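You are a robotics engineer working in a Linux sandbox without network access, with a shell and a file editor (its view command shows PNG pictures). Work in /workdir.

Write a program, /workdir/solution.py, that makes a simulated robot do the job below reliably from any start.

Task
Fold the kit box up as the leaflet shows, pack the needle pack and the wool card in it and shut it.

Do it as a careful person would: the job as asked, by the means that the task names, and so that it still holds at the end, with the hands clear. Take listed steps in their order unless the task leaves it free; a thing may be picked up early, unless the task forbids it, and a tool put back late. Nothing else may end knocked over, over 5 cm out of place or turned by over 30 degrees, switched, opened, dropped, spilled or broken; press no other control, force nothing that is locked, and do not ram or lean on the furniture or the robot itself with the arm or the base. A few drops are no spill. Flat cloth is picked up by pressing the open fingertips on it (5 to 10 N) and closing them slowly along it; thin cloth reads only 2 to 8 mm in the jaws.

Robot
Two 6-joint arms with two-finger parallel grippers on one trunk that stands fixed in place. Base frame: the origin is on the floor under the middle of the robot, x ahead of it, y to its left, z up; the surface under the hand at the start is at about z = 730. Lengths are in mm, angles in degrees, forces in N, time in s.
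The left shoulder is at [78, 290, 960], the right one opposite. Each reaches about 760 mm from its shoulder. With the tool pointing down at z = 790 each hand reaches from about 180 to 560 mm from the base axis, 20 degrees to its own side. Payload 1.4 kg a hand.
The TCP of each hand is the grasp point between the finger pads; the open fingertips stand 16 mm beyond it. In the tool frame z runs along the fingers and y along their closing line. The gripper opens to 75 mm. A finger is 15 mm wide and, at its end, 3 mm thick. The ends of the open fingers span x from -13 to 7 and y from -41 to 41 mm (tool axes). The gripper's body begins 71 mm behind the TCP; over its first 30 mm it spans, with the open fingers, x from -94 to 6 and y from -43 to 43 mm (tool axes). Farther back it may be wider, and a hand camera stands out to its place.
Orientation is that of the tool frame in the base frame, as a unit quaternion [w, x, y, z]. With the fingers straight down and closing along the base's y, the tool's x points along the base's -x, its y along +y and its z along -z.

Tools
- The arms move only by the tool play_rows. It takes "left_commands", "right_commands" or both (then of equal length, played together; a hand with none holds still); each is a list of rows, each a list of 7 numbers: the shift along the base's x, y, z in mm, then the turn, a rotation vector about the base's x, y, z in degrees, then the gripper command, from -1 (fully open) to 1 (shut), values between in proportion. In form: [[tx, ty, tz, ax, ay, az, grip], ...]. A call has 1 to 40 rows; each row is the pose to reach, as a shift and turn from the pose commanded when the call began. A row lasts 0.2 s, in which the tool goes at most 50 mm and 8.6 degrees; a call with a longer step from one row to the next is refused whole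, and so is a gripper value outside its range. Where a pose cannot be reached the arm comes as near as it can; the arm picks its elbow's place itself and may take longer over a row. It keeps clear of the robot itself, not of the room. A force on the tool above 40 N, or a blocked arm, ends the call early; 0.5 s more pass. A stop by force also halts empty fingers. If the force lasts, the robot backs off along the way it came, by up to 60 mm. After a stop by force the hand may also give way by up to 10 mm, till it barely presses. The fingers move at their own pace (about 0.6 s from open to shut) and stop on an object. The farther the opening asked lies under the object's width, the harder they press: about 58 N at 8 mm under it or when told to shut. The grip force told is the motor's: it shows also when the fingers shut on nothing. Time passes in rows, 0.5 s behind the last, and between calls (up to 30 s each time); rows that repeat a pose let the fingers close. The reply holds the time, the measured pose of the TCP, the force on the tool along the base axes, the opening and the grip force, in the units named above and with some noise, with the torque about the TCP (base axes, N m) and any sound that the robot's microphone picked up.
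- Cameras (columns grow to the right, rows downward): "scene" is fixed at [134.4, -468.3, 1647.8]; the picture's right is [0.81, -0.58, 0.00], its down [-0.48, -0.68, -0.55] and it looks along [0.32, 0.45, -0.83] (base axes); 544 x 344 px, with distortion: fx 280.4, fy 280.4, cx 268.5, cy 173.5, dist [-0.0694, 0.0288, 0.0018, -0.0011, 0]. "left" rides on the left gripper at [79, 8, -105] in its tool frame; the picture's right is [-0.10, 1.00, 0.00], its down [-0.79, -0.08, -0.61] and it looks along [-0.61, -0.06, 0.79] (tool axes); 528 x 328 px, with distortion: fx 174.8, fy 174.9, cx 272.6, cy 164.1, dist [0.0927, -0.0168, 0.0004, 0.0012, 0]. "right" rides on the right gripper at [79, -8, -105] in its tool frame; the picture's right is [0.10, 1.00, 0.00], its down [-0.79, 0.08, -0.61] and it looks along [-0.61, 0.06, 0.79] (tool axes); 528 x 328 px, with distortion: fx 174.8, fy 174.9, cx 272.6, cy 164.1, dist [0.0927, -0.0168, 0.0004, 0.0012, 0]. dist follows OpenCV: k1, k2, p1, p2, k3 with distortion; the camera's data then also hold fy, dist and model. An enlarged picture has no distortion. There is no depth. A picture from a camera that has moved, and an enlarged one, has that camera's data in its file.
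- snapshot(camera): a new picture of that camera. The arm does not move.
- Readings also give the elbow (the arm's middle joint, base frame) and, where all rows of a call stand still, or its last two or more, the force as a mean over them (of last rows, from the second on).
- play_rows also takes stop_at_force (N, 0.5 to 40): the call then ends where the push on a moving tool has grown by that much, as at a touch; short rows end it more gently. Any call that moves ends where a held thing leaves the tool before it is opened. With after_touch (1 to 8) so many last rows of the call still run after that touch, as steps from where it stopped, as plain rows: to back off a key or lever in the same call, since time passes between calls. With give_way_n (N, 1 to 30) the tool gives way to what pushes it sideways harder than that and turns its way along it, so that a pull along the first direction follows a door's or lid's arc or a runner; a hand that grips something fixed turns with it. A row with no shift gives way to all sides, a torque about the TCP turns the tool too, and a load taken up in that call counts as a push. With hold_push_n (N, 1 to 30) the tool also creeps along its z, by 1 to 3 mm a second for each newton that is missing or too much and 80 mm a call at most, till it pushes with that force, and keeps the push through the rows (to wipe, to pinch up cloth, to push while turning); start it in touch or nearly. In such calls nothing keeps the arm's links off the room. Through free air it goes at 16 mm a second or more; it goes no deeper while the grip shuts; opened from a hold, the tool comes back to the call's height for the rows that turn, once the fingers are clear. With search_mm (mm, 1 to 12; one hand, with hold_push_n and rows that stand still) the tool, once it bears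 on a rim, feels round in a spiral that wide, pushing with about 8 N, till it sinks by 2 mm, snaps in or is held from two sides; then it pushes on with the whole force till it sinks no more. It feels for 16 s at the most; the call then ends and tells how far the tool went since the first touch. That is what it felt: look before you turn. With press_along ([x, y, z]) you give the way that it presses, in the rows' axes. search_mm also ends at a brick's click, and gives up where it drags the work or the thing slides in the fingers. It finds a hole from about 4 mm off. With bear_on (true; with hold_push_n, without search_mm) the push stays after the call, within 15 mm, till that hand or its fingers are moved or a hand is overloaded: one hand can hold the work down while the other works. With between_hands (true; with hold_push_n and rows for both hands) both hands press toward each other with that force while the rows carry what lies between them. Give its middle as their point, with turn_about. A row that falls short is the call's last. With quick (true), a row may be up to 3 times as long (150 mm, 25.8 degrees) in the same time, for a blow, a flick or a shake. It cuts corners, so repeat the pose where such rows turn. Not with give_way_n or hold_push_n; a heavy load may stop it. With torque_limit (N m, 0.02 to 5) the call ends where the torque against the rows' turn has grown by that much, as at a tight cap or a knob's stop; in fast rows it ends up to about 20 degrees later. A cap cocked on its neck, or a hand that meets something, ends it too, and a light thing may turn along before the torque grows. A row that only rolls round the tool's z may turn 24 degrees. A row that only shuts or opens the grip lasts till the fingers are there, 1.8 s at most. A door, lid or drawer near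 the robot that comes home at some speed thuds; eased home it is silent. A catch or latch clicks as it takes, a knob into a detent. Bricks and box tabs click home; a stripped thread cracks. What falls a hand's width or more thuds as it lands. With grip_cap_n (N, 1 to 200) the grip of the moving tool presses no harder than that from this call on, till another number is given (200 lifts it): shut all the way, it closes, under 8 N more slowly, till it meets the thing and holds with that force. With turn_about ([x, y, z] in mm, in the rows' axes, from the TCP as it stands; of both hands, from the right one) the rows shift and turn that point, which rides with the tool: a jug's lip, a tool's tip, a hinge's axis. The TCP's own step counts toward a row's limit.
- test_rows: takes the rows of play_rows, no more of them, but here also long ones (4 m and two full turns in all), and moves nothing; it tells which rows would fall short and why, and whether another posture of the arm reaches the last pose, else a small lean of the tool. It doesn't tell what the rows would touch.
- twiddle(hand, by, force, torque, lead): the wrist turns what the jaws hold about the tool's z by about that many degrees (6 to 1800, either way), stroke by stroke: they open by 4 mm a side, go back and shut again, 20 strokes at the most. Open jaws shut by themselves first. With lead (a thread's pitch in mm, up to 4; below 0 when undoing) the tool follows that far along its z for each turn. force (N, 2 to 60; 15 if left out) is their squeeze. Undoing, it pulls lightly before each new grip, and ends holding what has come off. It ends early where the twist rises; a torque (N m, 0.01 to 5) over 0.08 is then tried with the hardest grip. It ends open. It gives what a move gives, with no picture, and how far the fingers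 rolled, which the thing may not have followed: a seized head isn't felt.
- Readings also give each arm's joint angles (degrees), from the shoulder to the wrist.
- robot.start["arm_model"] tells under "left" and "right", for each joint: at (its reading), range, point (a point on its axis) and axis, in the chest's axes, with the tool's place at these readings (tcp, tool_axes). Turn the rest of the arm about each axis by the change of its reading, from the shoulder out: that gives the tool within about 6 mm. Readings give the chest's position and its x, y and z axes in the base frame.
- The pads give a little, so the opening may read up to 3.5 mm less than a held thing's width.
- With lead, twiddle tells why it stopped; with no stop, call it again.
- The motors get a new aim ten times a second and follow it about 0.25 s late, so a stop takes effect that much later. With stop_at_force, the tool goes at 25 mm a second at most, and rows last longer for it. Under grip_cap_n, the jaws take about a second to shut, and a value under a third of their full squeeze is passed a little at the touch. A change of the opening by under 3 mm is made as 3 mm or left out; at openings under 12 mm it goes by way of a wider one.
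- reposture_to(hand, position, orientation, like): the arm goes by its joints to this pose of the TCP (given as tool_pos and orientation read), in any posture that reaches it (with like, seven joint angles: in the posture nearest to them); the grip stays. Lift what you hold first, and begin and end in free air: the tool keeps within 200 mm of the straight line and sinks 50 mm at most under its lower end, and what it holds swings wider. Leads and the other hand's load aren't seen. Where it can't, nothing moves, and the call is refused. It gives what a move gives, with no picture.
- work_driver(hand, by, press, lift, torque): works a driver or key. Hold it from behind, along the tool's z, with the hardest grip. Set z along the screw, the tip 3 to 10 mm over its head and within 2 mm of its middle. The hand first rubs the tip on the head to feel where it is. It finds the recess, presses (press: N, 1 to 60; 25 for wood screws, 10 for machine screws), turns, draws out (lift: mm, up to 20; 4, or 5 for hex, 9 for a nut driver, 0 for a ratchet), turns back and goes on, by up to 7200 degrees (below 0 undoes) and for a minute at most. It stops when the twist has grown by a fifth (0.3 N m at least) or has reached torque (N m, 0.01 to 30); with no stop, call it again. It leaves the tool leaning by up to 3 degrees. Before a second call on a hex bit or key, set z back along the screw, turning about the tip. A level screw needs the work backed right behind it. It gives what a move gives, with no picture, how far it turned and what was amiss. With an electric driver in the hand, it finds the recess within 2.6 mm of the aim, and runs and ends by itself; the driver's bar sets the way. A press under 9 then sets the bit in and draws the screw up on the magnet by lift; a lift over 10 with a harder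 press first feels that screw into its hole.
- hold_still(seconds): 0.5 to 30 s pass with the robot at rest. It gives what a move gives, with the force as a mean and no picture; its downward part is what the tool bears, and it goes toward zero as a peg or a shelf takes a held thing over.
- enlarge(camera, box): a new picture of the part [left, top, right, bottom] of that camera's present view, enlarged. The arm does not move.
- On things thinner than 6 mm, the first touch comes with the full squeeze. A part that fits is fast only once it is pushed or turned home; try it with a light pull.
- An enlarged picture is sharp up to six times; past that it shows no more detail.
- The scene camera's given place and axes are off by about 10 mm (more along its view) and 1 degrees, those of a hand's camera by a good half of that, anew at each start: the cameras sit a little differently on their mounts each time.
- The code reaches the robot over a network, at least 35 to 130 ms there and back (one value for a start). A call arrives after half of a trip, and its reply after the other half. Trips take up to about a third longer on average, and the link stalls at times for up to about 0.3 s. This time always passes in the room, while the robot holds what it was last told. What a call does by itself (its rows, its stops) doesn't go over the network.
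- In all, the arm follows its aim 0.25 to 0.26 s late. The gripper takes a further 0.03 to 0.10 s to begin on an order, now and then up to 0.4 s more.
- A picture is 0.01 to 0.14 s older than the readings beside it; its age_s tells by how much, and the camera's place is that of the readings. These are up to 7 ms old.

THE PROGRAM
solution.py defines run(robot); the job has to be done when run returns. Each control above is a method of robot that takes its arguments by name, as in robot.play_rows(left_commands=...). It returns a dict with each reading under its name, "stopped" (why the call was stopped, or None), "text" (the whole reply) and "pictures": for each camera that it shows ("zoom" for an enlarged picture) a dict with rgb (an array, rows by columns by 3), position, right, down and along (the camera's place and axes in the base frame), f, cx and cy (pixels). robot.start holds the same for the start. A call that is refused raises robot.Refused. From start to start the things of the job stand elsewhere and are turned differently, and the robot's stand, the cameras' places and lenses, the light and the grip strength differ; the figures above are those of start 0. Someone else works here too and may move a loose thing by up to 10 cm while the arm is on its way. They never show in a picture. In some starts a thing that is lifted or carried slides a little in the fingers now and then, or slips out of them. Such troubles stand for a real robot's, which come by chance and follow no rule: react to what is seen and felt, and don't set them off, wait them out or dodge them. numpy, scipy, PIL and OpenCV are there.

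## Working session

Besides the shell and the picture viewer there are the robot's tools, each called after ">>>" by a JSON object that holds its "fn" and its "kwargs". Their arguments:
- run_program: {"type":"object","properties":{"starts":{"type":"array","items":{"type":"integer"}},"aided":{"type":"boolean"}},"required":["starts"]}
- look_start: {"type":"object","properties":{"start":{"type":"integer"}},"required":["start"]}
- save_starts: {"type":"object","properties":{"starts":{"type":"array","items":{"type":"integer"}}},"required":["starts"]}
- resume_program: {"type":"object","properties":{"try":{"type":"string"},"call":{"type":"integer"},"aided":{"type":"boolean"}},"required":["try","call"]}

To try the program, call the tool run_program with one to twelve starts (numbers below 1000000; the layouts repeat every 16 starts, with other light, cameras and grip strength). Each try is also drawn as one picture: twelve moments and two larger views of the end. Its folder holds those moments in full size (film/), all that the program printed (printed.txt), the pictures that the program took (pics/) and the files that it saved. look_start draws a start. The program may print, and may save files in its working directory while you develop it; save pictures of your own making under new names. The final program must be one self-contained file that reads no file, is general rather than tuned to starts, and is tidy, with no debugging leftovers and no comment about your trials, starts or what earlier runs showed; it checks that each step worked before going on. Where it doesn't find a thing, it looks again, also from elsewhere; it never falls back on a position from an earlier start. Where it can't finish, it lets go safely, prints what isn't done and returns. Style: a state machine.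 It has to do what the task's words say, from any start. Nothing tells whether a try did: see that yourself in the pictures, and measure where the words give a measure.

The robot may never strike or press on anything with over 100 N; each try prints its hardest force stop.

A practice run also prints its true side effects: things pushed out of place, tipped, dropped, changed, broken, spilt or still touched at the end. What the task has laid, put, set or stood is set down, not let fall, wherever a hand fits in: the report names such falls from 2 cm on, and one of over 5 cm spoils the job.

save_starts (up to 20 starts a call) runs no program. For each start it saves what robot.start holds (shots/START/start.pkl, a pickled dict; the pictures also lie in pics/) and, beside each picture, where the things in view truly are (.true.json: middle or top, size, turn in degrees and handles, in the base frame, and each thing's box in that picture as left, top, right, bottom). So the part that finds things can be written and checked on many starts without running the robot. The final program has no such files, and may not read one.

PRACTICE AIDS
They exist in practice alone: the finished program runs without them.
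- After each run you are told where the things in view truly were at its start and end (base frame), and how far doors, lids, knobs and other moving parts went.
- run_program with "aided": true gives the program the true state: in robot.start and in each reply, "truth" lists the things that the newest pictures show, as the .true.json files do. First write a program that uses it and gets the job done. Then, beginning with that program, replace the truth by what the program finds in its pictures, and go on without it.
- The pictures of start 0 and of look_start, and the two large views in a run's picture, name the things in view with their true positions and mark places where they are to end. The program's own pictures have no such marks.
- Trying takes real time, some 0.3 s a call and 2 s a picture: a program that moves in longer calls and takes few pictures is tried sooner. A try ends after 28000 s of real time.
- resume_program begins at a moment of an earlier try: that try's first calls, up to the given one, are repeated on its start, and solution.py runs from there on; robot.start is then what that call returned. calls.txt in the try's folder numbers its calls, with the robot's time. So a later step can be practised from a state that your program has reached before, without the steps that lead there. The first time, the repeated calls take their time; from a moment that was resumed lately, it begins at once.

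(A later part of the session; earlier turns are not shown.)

```bash
cd /workdir && ls && ls runs && cat src/a_geom.py src/b_arm.py
```

```text
__pycache__
cal.pkl
cal2.pkl
dev
geo.py
last.sh
log.txt
mk.sh
mont.py
pics
rs.sh
runs
shots
solution.py
src
start0
t.py
t2.py
t3.py
t4.py
t5.py
t6.py
v
002_start6
003_start9
004_start6
005_start6
006_start6
007_start15
008_start15
009_start15
009_start7
010_start15
011_start15
012_start15
013_start15
014_start15
015_start15
016_start15
017_start15
018_start15
019_start15
import cv2
import numpy as np
from scipy.ndimage import map_coordinates
from scipy.optimize import least_squares
from scipy.spatial.transform import Rotation

X, Y, Z = np.eye(3)
DOWN = np.diag([-1.0, 1.0, -1.0])
TABLE = 730.0
HANDS = ("left", "right")


class Trouble(Exception):
    """A step cannot be done or has not worked."""


# ---------------------------------------------------------------- geometry

def vec(*values):
    return np.array(values, float)


def unit(v):
    return np.asarray(v, float) / np.linalg.norm(v)


def turn(rotvec):
    """Rotation matrix of a rotation vector in degrees."""
    x, y, z = np.radians(rotvec)
    angle = np.sqrt(x * x + y * y + z * z)
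    if angle < 1e-12:
        return np.eye(3)
    k = np.array([[0, -z, y], [z, 0, -x], [-y, x, 0]]) / angle
    return np.eye(3) + np.sin(angle) * k + (1 - np.cos(angle)) * k @ k


def rotvec(R):
    return np.degrees(Rotation.from_matrix(R).as_rotvec())


def tool_axes(along, camera_side):
    """Tool orientation with the fingers along one direction and the camera's side toward another."""
    z = unit(along)
    x = unit(camera_side - z * (camera_side @ z))
    return np.column_stack([x, np.cross(z, x), z])


def cosd(angle):
    return np.cos(np.radians(angle))


def sind(angle):
    return np.sin(np.radians(angle))


def heading(angle):
    return vec(np.cos(np.radians(angle)), np.sin(np.radians(angle)), 0)


def wrapped(angle):
    return (angle + 180) % 360 - 180


# ---------------------------------------------------------------- arm kinematics

JOINT_RANGE = vec([-148, 173], [-88, 118], [2, 175], [-88, 88], [2, 178], [-118, 118])
UPPER_ARM, FOREARM, FOREARM_BEND, WRIST_LINK = 264.0, 252.24, 13.76, 73.5
WRIST_IN_TOOL = vec(-44, 0, -166.5)
STIFFNESS = vec(70, 68, 68, 9.6, 9.6, 9.6)          # N m per radian
FRICTION_LAG = vec(0.15, 0.65, 0.55, 0.4, 0.38, 0.35)  # degrees
BASE_PLAY = 0.13                                   # degrees, in the first joint


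def arm_foot(hand):
    return vec(60, 300 if hand == "left" else -300, 960)


def forward(hand, q):
    """Tool pose and the points shoulder, elbow, first and second wrist joint."""
    sign = -1 if hand == "left" else 1
    out = heading(sign * q[0])

    def link(angle):
        return out * np.sin(np.radians(angle)) + Z * np.cos(np.radians(angle))

    pitch = q[1] + q[2] + q[3]
    shoulder = arm_foot(hand) + 20 * out
    elbow = shoulder + UPPER_ARM * link(q[1])
    wrist = elbow + FOREARM * link(q[1] + q[2] - FOREARM_BEND)
    centre = wrist + WRIST_LINK * link(pitch)
    axis = link(pitch - 90)
    R = np.column_stack([-axis, vec(-out[1], out[0], 0), link(pitch)])
    R = turn(axis * sign * (90 - q[4])) @ R @ turn(Z * sign * q[5])
    return centre - R @ WRIST_IN_TOOL, R, (shoulder, elbow, wrist, centre)


def inverse(hand, p, R):
    """Joint angles for a tool pose, and the room left to the nearest limit (degrees or mm)."""
    sign = -1 if hand == "left" else 1
    centre = p + R @ WRIST_IN_TOOL - arm_foot(hand)
    swing = np.degrees(np.arctan2(centre[1], centre[0]))
    out = heading(swing)

    def link(angle):
        return out * np.sin(np.radians(angle)) + Z * np.cos(np.radians(angle))

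    z = R[:, 2]
    pitch = np.degrees(np.arctan2(z @ out, z[2])) % 360
    wrist = centre - WRIST_LINK * link(pitch) - 20 * out
    reach = np.linalg.norm(wrist)
    bend = np.arccos(np.clip((reach ** 2 - UPPER_ARM ** 2 - FOREARM ** 2) / (2 * UPPER_ARM * FOREARM), -1, 1))
    q2 = np.degrees(np.arctan2(wrist @ out, wrist[2])
                    - np.arctan2(FOREARM * np.sin(bend), UPPER_ARM + FOREARM * np.cos(bend)))
    q3 = np.degrees(bend) + FOREARM_BEND
    axis = link(pitch - 90)
    side = np.degrees(np.arctan2(np.cross(link(pitch), z) @ axis, link(pitch) @ z))
    roll = (turn(axis * side) @ np.column_stack([-axis, vec(-out[1], out[0], 0), link(pitch)])).T @ R
    q = vec(sign * swing, q2, q3, pitch - q2 - q3, 90 - sign * side,
            sign * np.degrees(np.arctan2(roll[1, 0], roll[0, 0])))
    return q, min(np.min(q - JOINT_RANGE[:, 0]), np.min(JOINT_RANGE[:, 1] - q), UPPER_ARM + FOREARM - reach)


def torques(hand, q, point, force):
    """Joint torques (N m) with which a point of the tool exerts a force."""
    def place(angles):
        p, R, _ = forward(hand, angles)
        return p + R @ point

    here = place(q)
    return vec(*[(place(q + 0.01 * e) - here) @ force for e in np.eye(6)]) / np.radians(0.01) / 1000


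def read_pose(reply, hand):
    w, x, y, z = reply[hand + "_orientation"]
    return vec(*reply[hand + "_tool_pos"]), Rotation.from_quat([x, y, z, w]).as_matrix()


# ---------------------------------------------------------------- motion

TIP = vec(0, 0, 16)
OPEN = 75.0


class Aim:
    """A true pose for one point of the tool, an opening, and a force to exert with that point."""

    def __init__(self, place, R, width=None, point=TIP, force=(0, 0, 0)):
        self.place, self.R, self.width = np.asarray(place, float), R, width
        self.point, self.force = np.asarray(point, float), np.asarray(force, float)

    @property
    def tcp(self):
        return self.place - self.R @ self.point

    def but(self, shift=(0, 0, 0), **changes):
        new = Aim(**{**vars(self), **changes})
        new.place = new.place + shift
        return new

    def about(self, point):
        return self.but(place=self.tcp + self.R @ point, point=point)

    def steps_to(self, goal, stride, swing):
        start = self.about(goal.point)
        rotation = rotvec(goal.R @ start.R.T)
        count = int(np.ceil(max(np.linalg.norm(goal.place - start.place) / stride, np.linalg.norm(rotation) / swing,
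                                np.linalg.norm(goal.force - start.force) / 5, 1e-6)))
        width = start.width if goal.width is None else goal.width
        return [Aim(start.place + (goal.place - start.place) * t, turn(rotation * t) @ start.R, width, goal.point,
                    start.force + (goal.force - start.force) * t) for t in np.arange(1, count + 1) / count]


class Arm:
    """One arm: how its readings relate to the truth, and what it was last told."""

    def __init__(self, hand, reply):
        self.hand = hand
        self.errors = np.zeros(18)   # joint zeros, the foot's shift and turn, the camera's shift and turn
        self.command = read_pose(reply, hand)
        self.q = inverse(hand, *self.command)[0]
        self.play = 0.0
        self.drift = np.zeros(6)
        self.trim = np.zeros(6)
        self.read(reply)
        self.aim = Aim(*self.pose(), self.width, np.zeros(3))

    def read(self, reply):
        self.reading = read_pose(reply, self.hand)
        q = inverse(self.hand, *self.reading)[0]
        self.play = np.clip(self.play + (q[0] - self.q[0]) / BASE_PLAY, -1, 1)
        self.q, self.width = q, float(reply[self.hand + "_width"])
        self.force = vec(*reply.get(self.hand + "_mean force", reply[self.hand + "_force"]))

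    def true_pose(self, q, play, errors):
        p, R, _ = forward(self.hand, q + errors[:6] - BASE_PLAY * play * np.eye(6)[0])
        foot, tilt = arm_foot(self.hand), turn(errors[9:12])
        return foot + errors[6:9] + tilt @ (p - foot), tilt @ R

    def pose(self):
        return self.true_pose(self.q, self.play, self.errors)

    def place(self, point=TIP):
        p, R = self.pose()
        return p + R @ point

    def joints(self, aim):
        foot, tilt = arm_foot(self.hand), turn(self.errors[9:12])
        q, room = inverse(self.hand, foot + tilt.T @ (aim.tcp - foot - self.errors[6:9]), tilt.T @ aim.R)
        q = q - self.errors[:6]
        return q, min(room, np.min(q - JOINT_RANGE[:, 0]), np.min(JOINT_RANGE[:, 1] - q))

    def room(self, aims):
        return min(self.joints(aim)[1] for aim in aims)

    def path(self, aims, stride=30, swing=6):
        steps = [self.aim]
        for aim in aims:
            steps += steps[-1].steps_to(aim, stride, swing)
        return steps[1:]

    def order(self, aim):
        """The pose to command so that friction and the soft joints leave the tool at the aim."""
        q = self.joints(aim)[0]
        self.drift = np.clip(self.drift + (q - self.joints(self.aim)[0]) / 0.15, -1, 1)
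        self.aim = aim
        lead = FRICTION_LAG * self.drift + self.trim
        lead[0] += BASE_PLAY * self.drift[0]
        if aim.force.any():
            lead += np.degrees(torques(self.hand, q, aim.point, aim.force) / STIFFNESS)
        return forward(self.hand, q + lead)[:2]

    def miss(self):
        p, R = self.pose()
        return self.aim.place - p - R @ self.aim.point, rotvec(self.aim.R @ R.T)

    def correct(self):
        lag = self.joints(self.aim)[0] - self.q
        lag[0] += BASE_PLAY * self.play
        off = abs(lag) > vec(0.07, 0.08, 0.1, 0.2, 0.2, 0.3)
        self.drift[off] = np.sign(lag[off])
        self.trim[off] = np.clip(self.trim + lag, -2.5, 2.5)[off]


class Body:
    """Both arms, moved along true poses."""

    def __init__(self, robot):
        self.robot = robot
        self.arms = {hand: Arm(hand, robot.start) for hand in HANDS}
        self.reply = robot.start

    def take(self, reply):
        self.reply = reply
        for arm in self.arms.values():
            arm.read(reply)
        return reply

    def move(self, hand, *aims, **options):
        return self.move_both({hand: aims}, **options)

    def move_both(self, aims, stride=30, swing=6, **options):
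        """Play the ways; False if the robot stopped on them."""
        paths = {hand: self.arms[hand].path(way, stride, swing) for hand, way in aims.items()}
        for hand, path in paths.items():
            if self.arms[hand].room(path) < 0.5:
                raise Trouble(f"the {hand} hand cannot reach a pose that it needs")
        count = max(map(len, paths.values()))
        for first in range(0, count, 20):
            if not self.play({hand: [path[min(i, len(path) - 1)] for i in range(first, min(first + 20, count))]
                              for hand, path in paths.items()}, options):
                return False
        return True

    def play(self, paths, options):
        arms = [self.arms[hand] for hand in paths]
        poses = [[arm.command for arm in arms]]
        rows = {arm.hand + "_commands": [] for arm in arms}
        for aims in zip(*paths.values()):
            goals = [arm.order(aim) for arm, aim in zip(arms, aims)]
            steps = [(p - p0, rotvec(R @ R0.T)) for (p0, R0), (p, R) in zip(poses[-1], goals)]
            parts = 1 + int(max(max(np.linalg.norm(d) / 48, np.linalg.norm(r) / 8.4) for d, r in steps))
            for t in np.arange(1, parts + 1) / parts:
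                for arm, (p0, R0), (d, r) in zip(arms, poses[-1], steps):
                    row = [*(p0 + d * t - arm.command[0]), *rotvec(turn(r * t) @ R0 @ arm.command[1].T),
                           np.clip(1 - 2 * arm.aim.width / OPEN, -1, 1)]
                    rows[arm.hand + "_commands"].append([float(v) for v in row])
            poses.append(goals)
        reply = self.take(self.robot.play_rows(**rows, **options))
        short = "approached as far as" in reply["text"]
        for arm, goal in zip(arms, poses[-1]):
            arm.command = goal
            if reply["stopped"] or short:
                arm.command = arm.reading
                arm.aim = Aim(*arm.pose(), arm.aim.width, np.zeros(3))
                arm.drift[:] = arm.trim[:] = 0
        return not (reply["stopped"] or short)

    def settle(self, *hands, within=1.0):
        """Work off what the tool trails its aim by, in free air."""
        for _ in range(4):
            late = [self.arms[hand] for hand in hands
                    if any(np.linalg.norm(m) > within * k for m, k in zip(self.arms[hand].miss(), (1, 0.8)))]
            if not late:
                return
            for arm in late:
                arm.correct()
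            self.play({arm.hand: [arm.aim] for arm in late}, {})

    def grip(self, hand, width, cap=None):
        options = {} if cap is None else {"grip_cap_n": cap}
        self.move(hand, self.arms[hand].aim.but(width=width), **options)
        return self.arms[hand].width
```

```bash
cd /workdir && cat src/c_box.py src/e_ops.py src/dev.py dev/e8.py; cat mk.sh rs.sh mont.py last.sh
```

```text
# ---------------------------------------------------------------- the box

CARD = 3.0


def mirrored(outline):
    return [(-u, v) for u, v in outline[::-1]]


_SIDE = [(86.5, -73.4), (137.5, -73.4), (137.5, 73.4), (86.5, 73.4)]
_FRONT_EAR = [(89.8, -132.3), (126, -132.3), (135.7, -113), (135.7, -73.4), (89.8, -73.4)]
_BACK_EAR = [(90, 73.4), (136, 73.4), (136, 111.3), (125.7, 131), (90, 131)]
_WING = [(82, 133.5), (83.3, 133.5), (91.3, 135.4), (99.5, 141), (107.6, 150.4), (116.6, 163.8), (125.3, 180.3),
         (125.6, 246.6), (82, 263.4)]
_INNER = [(30, -182), (32, -184.9), (63.5, -184.9), (65, -182), (80.5, -182), (83.8, -134.5)]

# name: parent, a point on the crease, the way out from the crease, outline; all on the flat blank,
# with u across it and v toward the lid
PANELS = {
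    "floor": (None, (0, 0), (0, 1), [(-86.5, -76.5), (86.5, -76.5), (86.5, 76.5), (-86.5, 76.5)]),
    "left side": ("floor", (-86.5, 0), (-1, 0), mirrored(_SIDE)),
    "right side": ("floor", (86.5, 0), (1, 0), _SIDE),
    "left front ear": ("left side", (-113, -73.4), (0, -1), mirrored(_FRONT_EAR)),
    "right front ear": ("right side", (113, -73.4), (0, -1), _FRONT_EAR),
    "left back ear": ("left side", (-113, 73.4), (0, 1), mirrored(_BACK_EAR)),
    "right back ear": ("right side", (113, 73.4), (0, 1), _BACK_EAR),
    "front wall": ("floor", (0, -76.5), (0, -1), [(-88.2, -127.5), (88.2, -127.5), (88.2, -76.5), (-88.2, -76.5)]),
    "wall top": ("front wall", (0, -127.5), (0, -1),
                 [(-84.2, -134.5), (84.2, -134.5), (84.2, -127.5), (-84.2, -127.5)]),
    "inner wall": ("wall top", (0, -134.5), (0, -1), _INNER + mirrored(_INNER)),
    "back wall": ("floor", (0, 76.5), (0, 1), [(-86.5, 76.5), (86.5, 76.5), (86.5, 127.5), (-86.5, 127.5)]),
    "lid": ("back wall", (0, 127.5), (0, 1), [(-83.3, 127.5), (83.3, 127.5), (83.3, 270.5), (-83.3, 270.5)]),
    "left lid wing": ("lid", (-82, 213), (-1, 0), mirrored(_WING)),
    "right lid wing": ("lid", (82, 213), (1, 0), _WING),
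    "lid flap": ("lid", (0, 270.5), (0, 1), [(-77.4, 270.5), (77.4, 270.5), (66, 312.5), (-66, 312.5)]),
}
CREASES = list(PANELS)[1:]


class Crease:
    """A crease in space: a point on it, the way its flap would lie unfolded, and its parent's inner normal."""

    def __init__(self, point, out, up, length):
        self.point, self.out, self.up, self.length = point, out, up, length

    def radial(self, angle):
        return self.out * cosd(angle) + self.up * sind(angle)

    def normal(self, angle):
        return self.up * cosd(angle) - self.out * sind(angle)

    def at(self, angle, radius):
        return self.point + radius * self.radial(angle)

    def angle_of(self, place):
        return np.degrees(np.arctan2((place - self.point) @ self.up, (place - self.point) @ self.out)) % 360


class Box:
    """Where the blank lies and how far each crease is folded."""

    def __init__(self, x, y, yaw, angles=None):
        self.x, self.y, self.yaw = x, y, yaw
        self.angles = dict(angles or {name: 0.0 for name in CREASES})

    def but(self, angles):
        return Box(self.x, self.y, self.yaw, {**self.angles, **angles})

    @property
    def back(self):
        return heading(self.yaw + 90)

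    @property
    def away(self):
        return heading(self.yaw) * np.sign(cosd(self.yaw))

    def place(self, away, back, up=0.0):
        return vec(self.x, self.y, TABLE + up) + away * self.away + back * self.back

    def frames(self):
        """For each panel the turn and shift that take flat blank points (u, v, 0) into the base frame."""
        frames = {}
        for name, (parent, point, (du, dv), _) in PANELS.items():
            if parent is None:
                frames[name] = turn(Z * self.yaw), vec(self.x, self.y, TABLE + CARD / 2)
                continue
            R, t = frames[parent]
            fold, pivot = turn(vec(dv, -du, 0) * self.angles[name]), vec(*point, 0)
            frames[name] = R @ fold, t + R @ (pivot - fold @ pivot)
        return frames

    def crease(self, name, shift=(0, 0, 0)):
        parent, point, out, outline = PANELS[name]
        R, t = self.frames()[parent]
        length = max((vec(*corner) - point) @ out for corner in outline)
        return Crease(t + R @ vec(*point, 0) + shift, R @ vec(*out, 0), R[:, 2], length)


# ---------------------------------------------------------------- handling the card

def fingertip(R, toward, width):
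    """The tool point at the end of the pad of the finger that lies toward a direction."""
    return vec(0, np.sign(R[:, 1] @ toward) * width / 2, 16)


def leaning(camera_side, lean, toward=None):
    """The tool pointing down, with its wrist leant toward a direction (by default the camera's side)."""
    toward = camera_side if toward is None else toward
    return turn(np.cross(Z, toward) * lean) @ tool_axes(-Z, camera_side)


class Hands(Body):
    def travel(self, hand, aim, height=TABLE + 110):
        """Up, across and down to an aim."""
        here = self.arms[hand].aim.about(aim.point).but(force=(0, 0, 0))
        self.move(hand, here.but(Z * max(0, height - here.place[2])), aim.but(Z * max(0, height - aim.place[2])), aim,
                  stride=40, swing=7)

    def press(self, hand, place, R, force, width=0):
        """Come down on the card and bear on it."""
        aim = Aim(place, R, width)
        self.travel(hand, aim.but(7 * Z))
        self.settle(hand, within=2)
        self.move(hand, aim.but(-4 * Z), aim.but(force=-force * Z), stride=6)

    def lift(self, hand, by=40):
        arm = self.arms[hand]
        self.move(hand, arm.aim.but(force=(0, 0, 0)), arm.aim.but(by * Z, force=(0, 0, 0)))

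    def prise(self, hand, crease, camera_side, roll, wait=0):
        """Pinch a flat flap between its edge and the card behind its crease, and roll it up. True if it came along."""
        arm = self.arms[hand]
        inward = -crease.out
        R = leaning(camera_side, -2.5, inward)
        inner = Aim(crease.point + 14 * inward + CARD / 2 * Z, R, OPEN, fingertip(R, inward, OPEN))
        self.travel(hand, inner.but(6 * Z), TABLE + 45)
        self.settle(hand, within=1.5)
        self.move(hand, inner.but(-6 * Z), stride=6)
        width = crease.length + 9
        self.move(hand, arm.aim.about(TIP).but(width=width, force=-2 * Z), grip_cap_n=20)
        pivot = arm.aim.about(fingertip(R, inward, width)).but(force=-15 * Z, width=0)
        self.move(hand, arm.aim.about(fingertip(R, inward, 20)).but(force=-15 * Z))
        before = self.grip(hand, 0, cap=8)
        self.move(hand, pivot.but(R=leaning(camera_side, roll, inward)))
        rep(self, hand, f'rolled from {before}')
        held = arm.width > before - 10
        if held and wait:
            self.take(self.robot.hold_still(seconds=wait))
        self.move(hand, arm.aim.but(12 * Z, width=OPEN, force=(0, 0, 0)))
        self.move(hand, inner.but(42 * Z))
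        return held

    def sweep(self, hand, crease, R, start, top, torque, wait):
        """With the shut fingers, carry a flap whose parent is held from one angle round to another."""
        arm = self.arms[hand]
        depth = min(15, crease.length * sind(start) - 1)
        radius = crease.length - depth

        def aim(angle, push=0.0):
            if angle < 90:
                place = crease.at(angle, crease.length) - depth * crease.up + 4.5 * crease.out
                force = -crease.out * torque(angle) / crease.length / max(sind(angle), 0.25)
            else:
                place = crease.at(angle, radius) - 3.5 * crease.normal(angle)
                force = crease.normal(angle) * torque(angle) / radius
            return Aim(place, R, 0, force=force * push)

        self.travel(hand, aim(start).but(10 * crease.out))
        self.settle(hand, within=1.5)
        self.move(hand, aim(start), aim(start, 1), stride=6)
        rep(self, hand, 'engaged')
        for a, b in ((start, 50), (50, 90), (90, top)):
            self.move(hand, *[aim(angle, 1) for angle in np.linspace(a, b, int((b - a) / 8) + 2)[1:]])
            rep(self, hand, b)
        for _ in range(3):
            miss = arm.miss()[0]
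            self.move(hand, arm.aim.but(force=arm.aim.force + 0.25 * miss))
            rep(self, hand, 'again')
        for seconds in wait:
            self.take(self.robot.hold_still(seconds=seconds))
            rep(self, hand, 'held')
        self.move(hand, *[aim(angle, 0.5) for angle in np.arange(top, 95, -10)], aim(95).but(35 * crease.out))
        rep(self, hand, 'free')


import pickle,os
from PIL import Image
np.set_printoptions(precision=1,suppress=True,linewidth=220)
_LOG=open('log.txt','w')
def log(*a): print(*a,file=_LOG,flush=True)
def things(r):
    t=r.get('truth',[]);t=t['things'] if isinstance(t,dict) else t
    return {x['name']:x for x in t}
def tstr(r):
    T=things(r);k=T.get('kit box',{})
    return f"{[int(x) for x in k.get('centre',[])]} {k.get('yaw')} t{k.get('tilt')} "+' '.join(''.join(w[0] for w in n.split()[2:])+'='+str(x['now']) for n,x in sorted(T.items()) if 'now' in x and abs(x['now'])>0.5)
_take=Body.take
def take(s,r):
    odd=[l for l in r['text'].split('\n') if l and not l.startswith(('time_s','left_','right_','chest ','left joints allow','right joints allow','taken'))]
    if odd or r.get('stopped'): log('NOTE',r.get('stopped'),odd)
    return _take(s,r)
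Body.take=take
def keep(b,name,r,key):
    p=r['pictures'][key];Image.fromarray(p['rgb']).save(name+'.png')
    pickle.dump({'pic':p,'truth':r.get('truth'),'arms':{h:dict(vars(a),aim=None) for h,a in b.arms.items()}},open(name+'.pkl','wb'));b.seen=r;return r
def snap(b,cam,name): return keep(b,name,b.robot.snapshot(camera=cam),cam)
def proj(c,P):
    Q=(np.asarray(P,float)-c['position'])@np.array([c['right'],c['down'],c['along']]).T
    return Q[:2]/Q[2]*c['f']+[c['cx'],c['cy']],Q[2]
def zoomat(b,P,half,name):
    if not hasattr(b,'scene'): b.scene=b.robot.snapshot(camera='scene')['pictures']['scene']
    c=b.scene;(u,v),d=proj(c,P);h=half*c['f']/d;H,W=c['rgb'].shape[:2]
    return keep(b,name,b.robot.enlarge(camera='scene',box=[int(x) for x in(max(0,u-h*1.58),max(0,v-h),min(W,u+h*1.58),min(H,v+h))]),'zoom')
def tbox(b,r=None):
    k=things(r or b.reply).get('kit box')
    if k: b.c0=vec(*k['centre'][:2],TABLE);b.B=turn(Z*k['yaw'])
def rep(b,h,tag=''):
    a=b.arms[h];m=a.miss()
    log(tag,h[0],'at',(a.place(a.aim.point)-b.c0)@b.B,'miss',m[0]@b.B,m[1]@b.B,'F',a.force@b.B,'w',a.width,'|',tstr(b.reply))
def save_state(b,name,extra=None):
    pickle.dump(({h:dict(vars(a),aim=vars(a.aim)) for h,a in b.arms.items()},extra),open(name+'.state','wb'));log('STATE',name,'t',b.reply['time_s'])
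def load_state(b,path):
    d,extra=pickle.load(open(path,'rb'))
    for h,v in d.items(): vars(b.arms[h]).update(v);b.arms[h].aim=Aim(**v['aim'])
    return extra
def resume(b,path):
    extra=load_state(b,'/workdir/runs/'+path+'.state');tbox(b,b.robot.start);return extra
def true_box(b,old=None):
    T=things(b.reply);k=T['kit box'];box=Box(k['centre'][0],k['centre'][1],k['yaw'],old.angles if old else None)
    for n in CREASES:
        if 'kit box '+n in T: box.angles[n]=T['kit box '+n]['now']
    tbox(b);return box
def start15(robot):
    b=Hands(robot);tbox(b,robot.start)
    C=pickle.load(open('/workdir/cal2.pkl','rb'))
    for h in HANDS: b.arms[h].errors=C['runs/009_start15/',h];b.arms[h].aim=Aim(*b.arms[h].pose(),75,np.zeros(3))
    return b
def run(robot):
    b=start15(robot);box=true_box(b)
    b.move('right',Aim([280,-330,950],DOWN))
    def slide(h,goal,v):
        R=tool_axes(-Z,-box.away);b.press(h,box.place(0,v,3),R,9,75);rep(b,h,'pressed')
        a=b.arms[h];d=goal.place(0,v,3)-box.place(0,v,3)
        b.move(h,a.aim.but(d,R=tool_axes(-Z,-goal.away),force=-9*Z+2.5*unit(d)),stride=15,swing=4);rep(b,h,'slid');b.lift(h)
        return true_box(b,box)
    box=slide('left',Box(420,50,0),0)
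    box=slide('left',Box(400,-90,-15),100)
    zoomat(b,box.place(0,100),250,'z0');b.take(robot.hold_still(seconds=.5))
    for roll in(20,30):
        box=true_box(b,box);log(b.prise('left',box.crease('left lid wing'),box.back,roll,3),tstr(b.reply))
    box=true_box(b,box);b.travel('left',Aim(box.place(-130,260,110),leaning(box.back,25),0))
    b.press('right',box.place(15,138,3),leaning(-box.back,30),20);rep(b,'right');save_state(b,'s1')
    for top,wait in((135,()),(135,(3,)),(135,(10,)),(135,(30,)),(135,(30,30,30)),(175,())):
        box=true_box(b,box)
        b.sweep('left',box.crease('left lid wing',20*box.back),leaning(box.back,25),box.angles['left lid wing'],top,lambda t:50+1.1*t,wait)
    zoomat(b,box.place(0,200),200,'z1')
#!/bin/bash
cd /workdir; cat "$@" > solution.py; python3 -m py_compile solution.py
#!/bin/bash
# list saved states with the call numbers to resume from
D=${1:-$(/workdir/last.sh)}
python3 - $D <<'PY'
import sys,re
D=sys.argv[1];C=[l for l in open(D+'/calls.txt')]
for l in open(D+'/log.txt'):
    if l.startswith('STATE'):
        t=l.split()[-1];print(l.strip(),[c.strip()[:40] for c in C if re.search(r'\b'+re.escape(t)+r'\b',c[:60])])
PY
import sys
from PIL import Image
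def mont(files,out,cols=2,scale=1.0):
    ims=[Image.open(f).convert('RGB') for f in files]
    w=int(max(i.width for i in ims)*scale);h=int(max(i.height for i in ims)*scale)
    rows=(len(ims)+cols-1)//cols
    M=Image.new('RGB',(w*cols,h*rows))
    for k,i in enumerate(ims):
        M.paste(i.resize((int(i.width*scale),int(i.height*scale)),Image.LANCZOS),((k%cols)*w,(k//cols)*h))
    M.save(out)
if __name__=='__main__':
    mont(sys.argv[4:],sys.argv[1],int(sys.argv[2]),float(sys.argv[3]))
#!/bin/bash
ls -d /workdir/runs/* | sort | tail -${1:-1}
```

```bash
cd /workdir && ls runs/019_start15 runs/019_start15/film && cat runs/019_start15/log.txt | cut -c1-260 | head -40; cat runs/019_start15/printed.txt | head
```

```text
runs/019_start15:
calls.txt
film
film.png
log.txt
pics
printed.txt
s1.state
solution.py
z0.pkl
z0.png
z1.pkl
z1.png

runs/019_start15/film:
00_0s.png
01_19s.png
02_26s.png
03_42s.png
04_60s.png
05_77s.png
06_89s.png
07_107s.png
08_136s.png
09_186s.png
10_252s.png
11_303s.png
pressed l at [-1.8 -1.5  0.1] miss [1.8 1.5 2.9] [-0.  -0.1 -0.2] F [ 1.  -0.6  7.1] w 74.9 | [443, 50, 731] -23.0 t0 
slid l at [-20.3  -7.6   0.2] miss [-0.9 -1.4  2.8] [0.  0.2 0.8] F [ 6.2 -0.1  9. ] w 74.9 | [438, 52, 731] -21.0 t0 
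pressed l at [-0.  99.1  0.8] miss [0.  0.9 2.2] [-0.   0.1 -0.2] F [ 4.4 -0.6  8. ] w 74.9 | [438, 52, 731] -21.0 t0 
slid l at [  3.6 -44.8   0.3] miss [ 1.4 -2.   2.7] [ 0.3 -0.7 -0.8] F [-0.7  4.4  8.5] w 74.9 | [402, -47, 731] -22.0 t0 
rolled from 51.2 l at [-68.9 210.5  -5.5] miss [-10.3   2.5   2. ] [0.7 1.3 0.7] F [ 1.8  0.8 16.1] w 29.7 | [399, -46, 732] -21.0 t0 
False [399, -45, 732] -22.0 t0 
rolled from 49.8 l at [-71.8 211.2  -7.5] miss [-7.4  1.8  4. ] [0.8 1.3 0.3] F [ 3.9  0.3 17.6] w 27.1 | [397, -43, 732] -21.0 t0 
False [397, -43, 732] -21.0 t0 
NOTE stopped in row 6 (right hand): the arm was blocked (hand on something outside); the commanded pose is now the measured one ['stops so far: 1', 'stopped in row 6 (right hand): the arm was blocked (hand on something outside); the commanded pose is now the m
 r at [ 15.8 129.   19.2] miss [0. 0. 0.] [0. 0. 0.] F [ 0.1 -1.1  6.3] w 0.0 | [397, -43, 732] -21.0 t0 
STATE s1 t 67.9
NOTE None ['stops so far: 1']
NOTE None ['stops so far: 1']
NOTE None ['stops so far: 1']
engaged l at [-86.2 239.3  13.3] miss [-43.9  -6.3 -10.8] [-1.4  8.5  1. ] F [-1.2 -0.8  0.3] w 0.0 | [397, -43, 732] -21.0 t0 
NOTE None ['stops so far: 1']
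50 l at [-82.3 233.7  47.4] miss [-32.2  -0.7 -11.7] [-0.3  6.9  0.8] F [-0.9 -0.8  0. ] w 0.0 | [397, -43, 732] -21.0 t0 
NOTE None ['stops so far: 1']
90 l at [-52.9 233.5  56.7] miss [-32.6  -0.5 -10.8] [-0.3  6.9  1. ] F [-2.1 -0.5  0.5] w 0.0 | [397, -43, 732] -21.0 t0 
NOTE None ['stops so far: 1']
135 l at [-28.1 230.3  38.1] miss [-24.9   2.7  -2.8] [-0.3  5.4  0.9] F [-1.1  0.  -0.1] w 0.0 | [397, -43, 732] -21.0 t0 
NOTE None ['stops so far: 1']
again l at [-84.7 227.5  27.3] miss [31.7  5.5  8. ] [-0.1 -7.4 -0.3] F [-0.1 -0.6 -0.1] w 0.0 | [397, -43, 732] -21.0 t0 
NOTE None ['stops so far: 1']
again l at [-15.  240.1  34.5] miss [-38.1  -7.1   0.8] [-2.8  7.3  0.8] F [-1.5  0.1 -0.5] w 0.0 | [397, -43, 732] -21.0 t0 
NOTE None ['stops so far: 1']
again l at [-97.1 226.   29.4] miss [44.   7.   5.9] [  0.1 -10.1  -1.2] F [0.9 0.2 0.2] w 0.0 | [397, -43, 732] -21.0 t0 
NOTE None ['stops so far: 1']
free l at [-120.   230.3   46.6] miss [ 3.4  2.7 -0.6] [-0.1 -0.1  0.2] F [-0.4  0.7 -1.1] w 0.0 | [397, -43, 732] -21.0 t0 
NOTE None ['stops so far: 1']
NOTE None ['stops so far: 1']
NOTE None ['stops so far: 1']
NOTE None ['stops so far: 1']
NOTE None ['stops so far: 1']
engaged l at [-83.7 239.   11.4] miss [-46.4  -6.   -9. ] [-1.6  8.8  0.9] F [-0.2  0.8 -0.1] w 0.0 | [397, -42, 732] -22.0 t0 
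NOTE None ['stops so far: 1']
50 l at [-79.3 235.4  42.7] miss [-35.3  -2.4  -7.1] [-1.   7.3  0.8] F [ 0.1  0.7 -1.9] w 0.0 | [397, -42, 732] -22.0 t0 
NOTE None ['stops so far: 1']
90 l at [-48.8 234.9  53.2] miss [-36.7  -1.9  -7.4] [-1.   7.2  1.1] F [-0.1  1.4 -0.7] w 0.0 | [397, -42, 732] -22.0 t0 
NOTE None ['stops so far: 1']
```

View /workdir/start0/pics/000_scene.png

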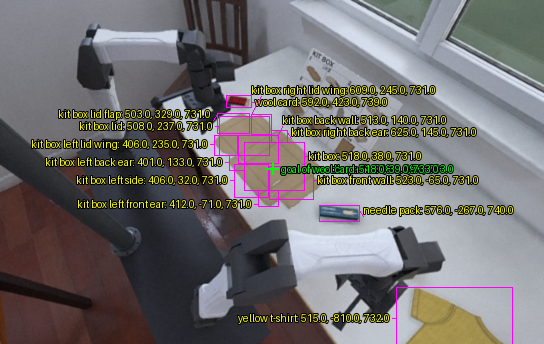

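```bash
cd /workdir && python3 mont.py v/a.png 2 1.3 runs/019_start15/z0.png runs/019_start15/z1.png runs/019_start15/film/03_42s.png runs/019_start15/film/05_77s.png
```

```text
(no output)
```

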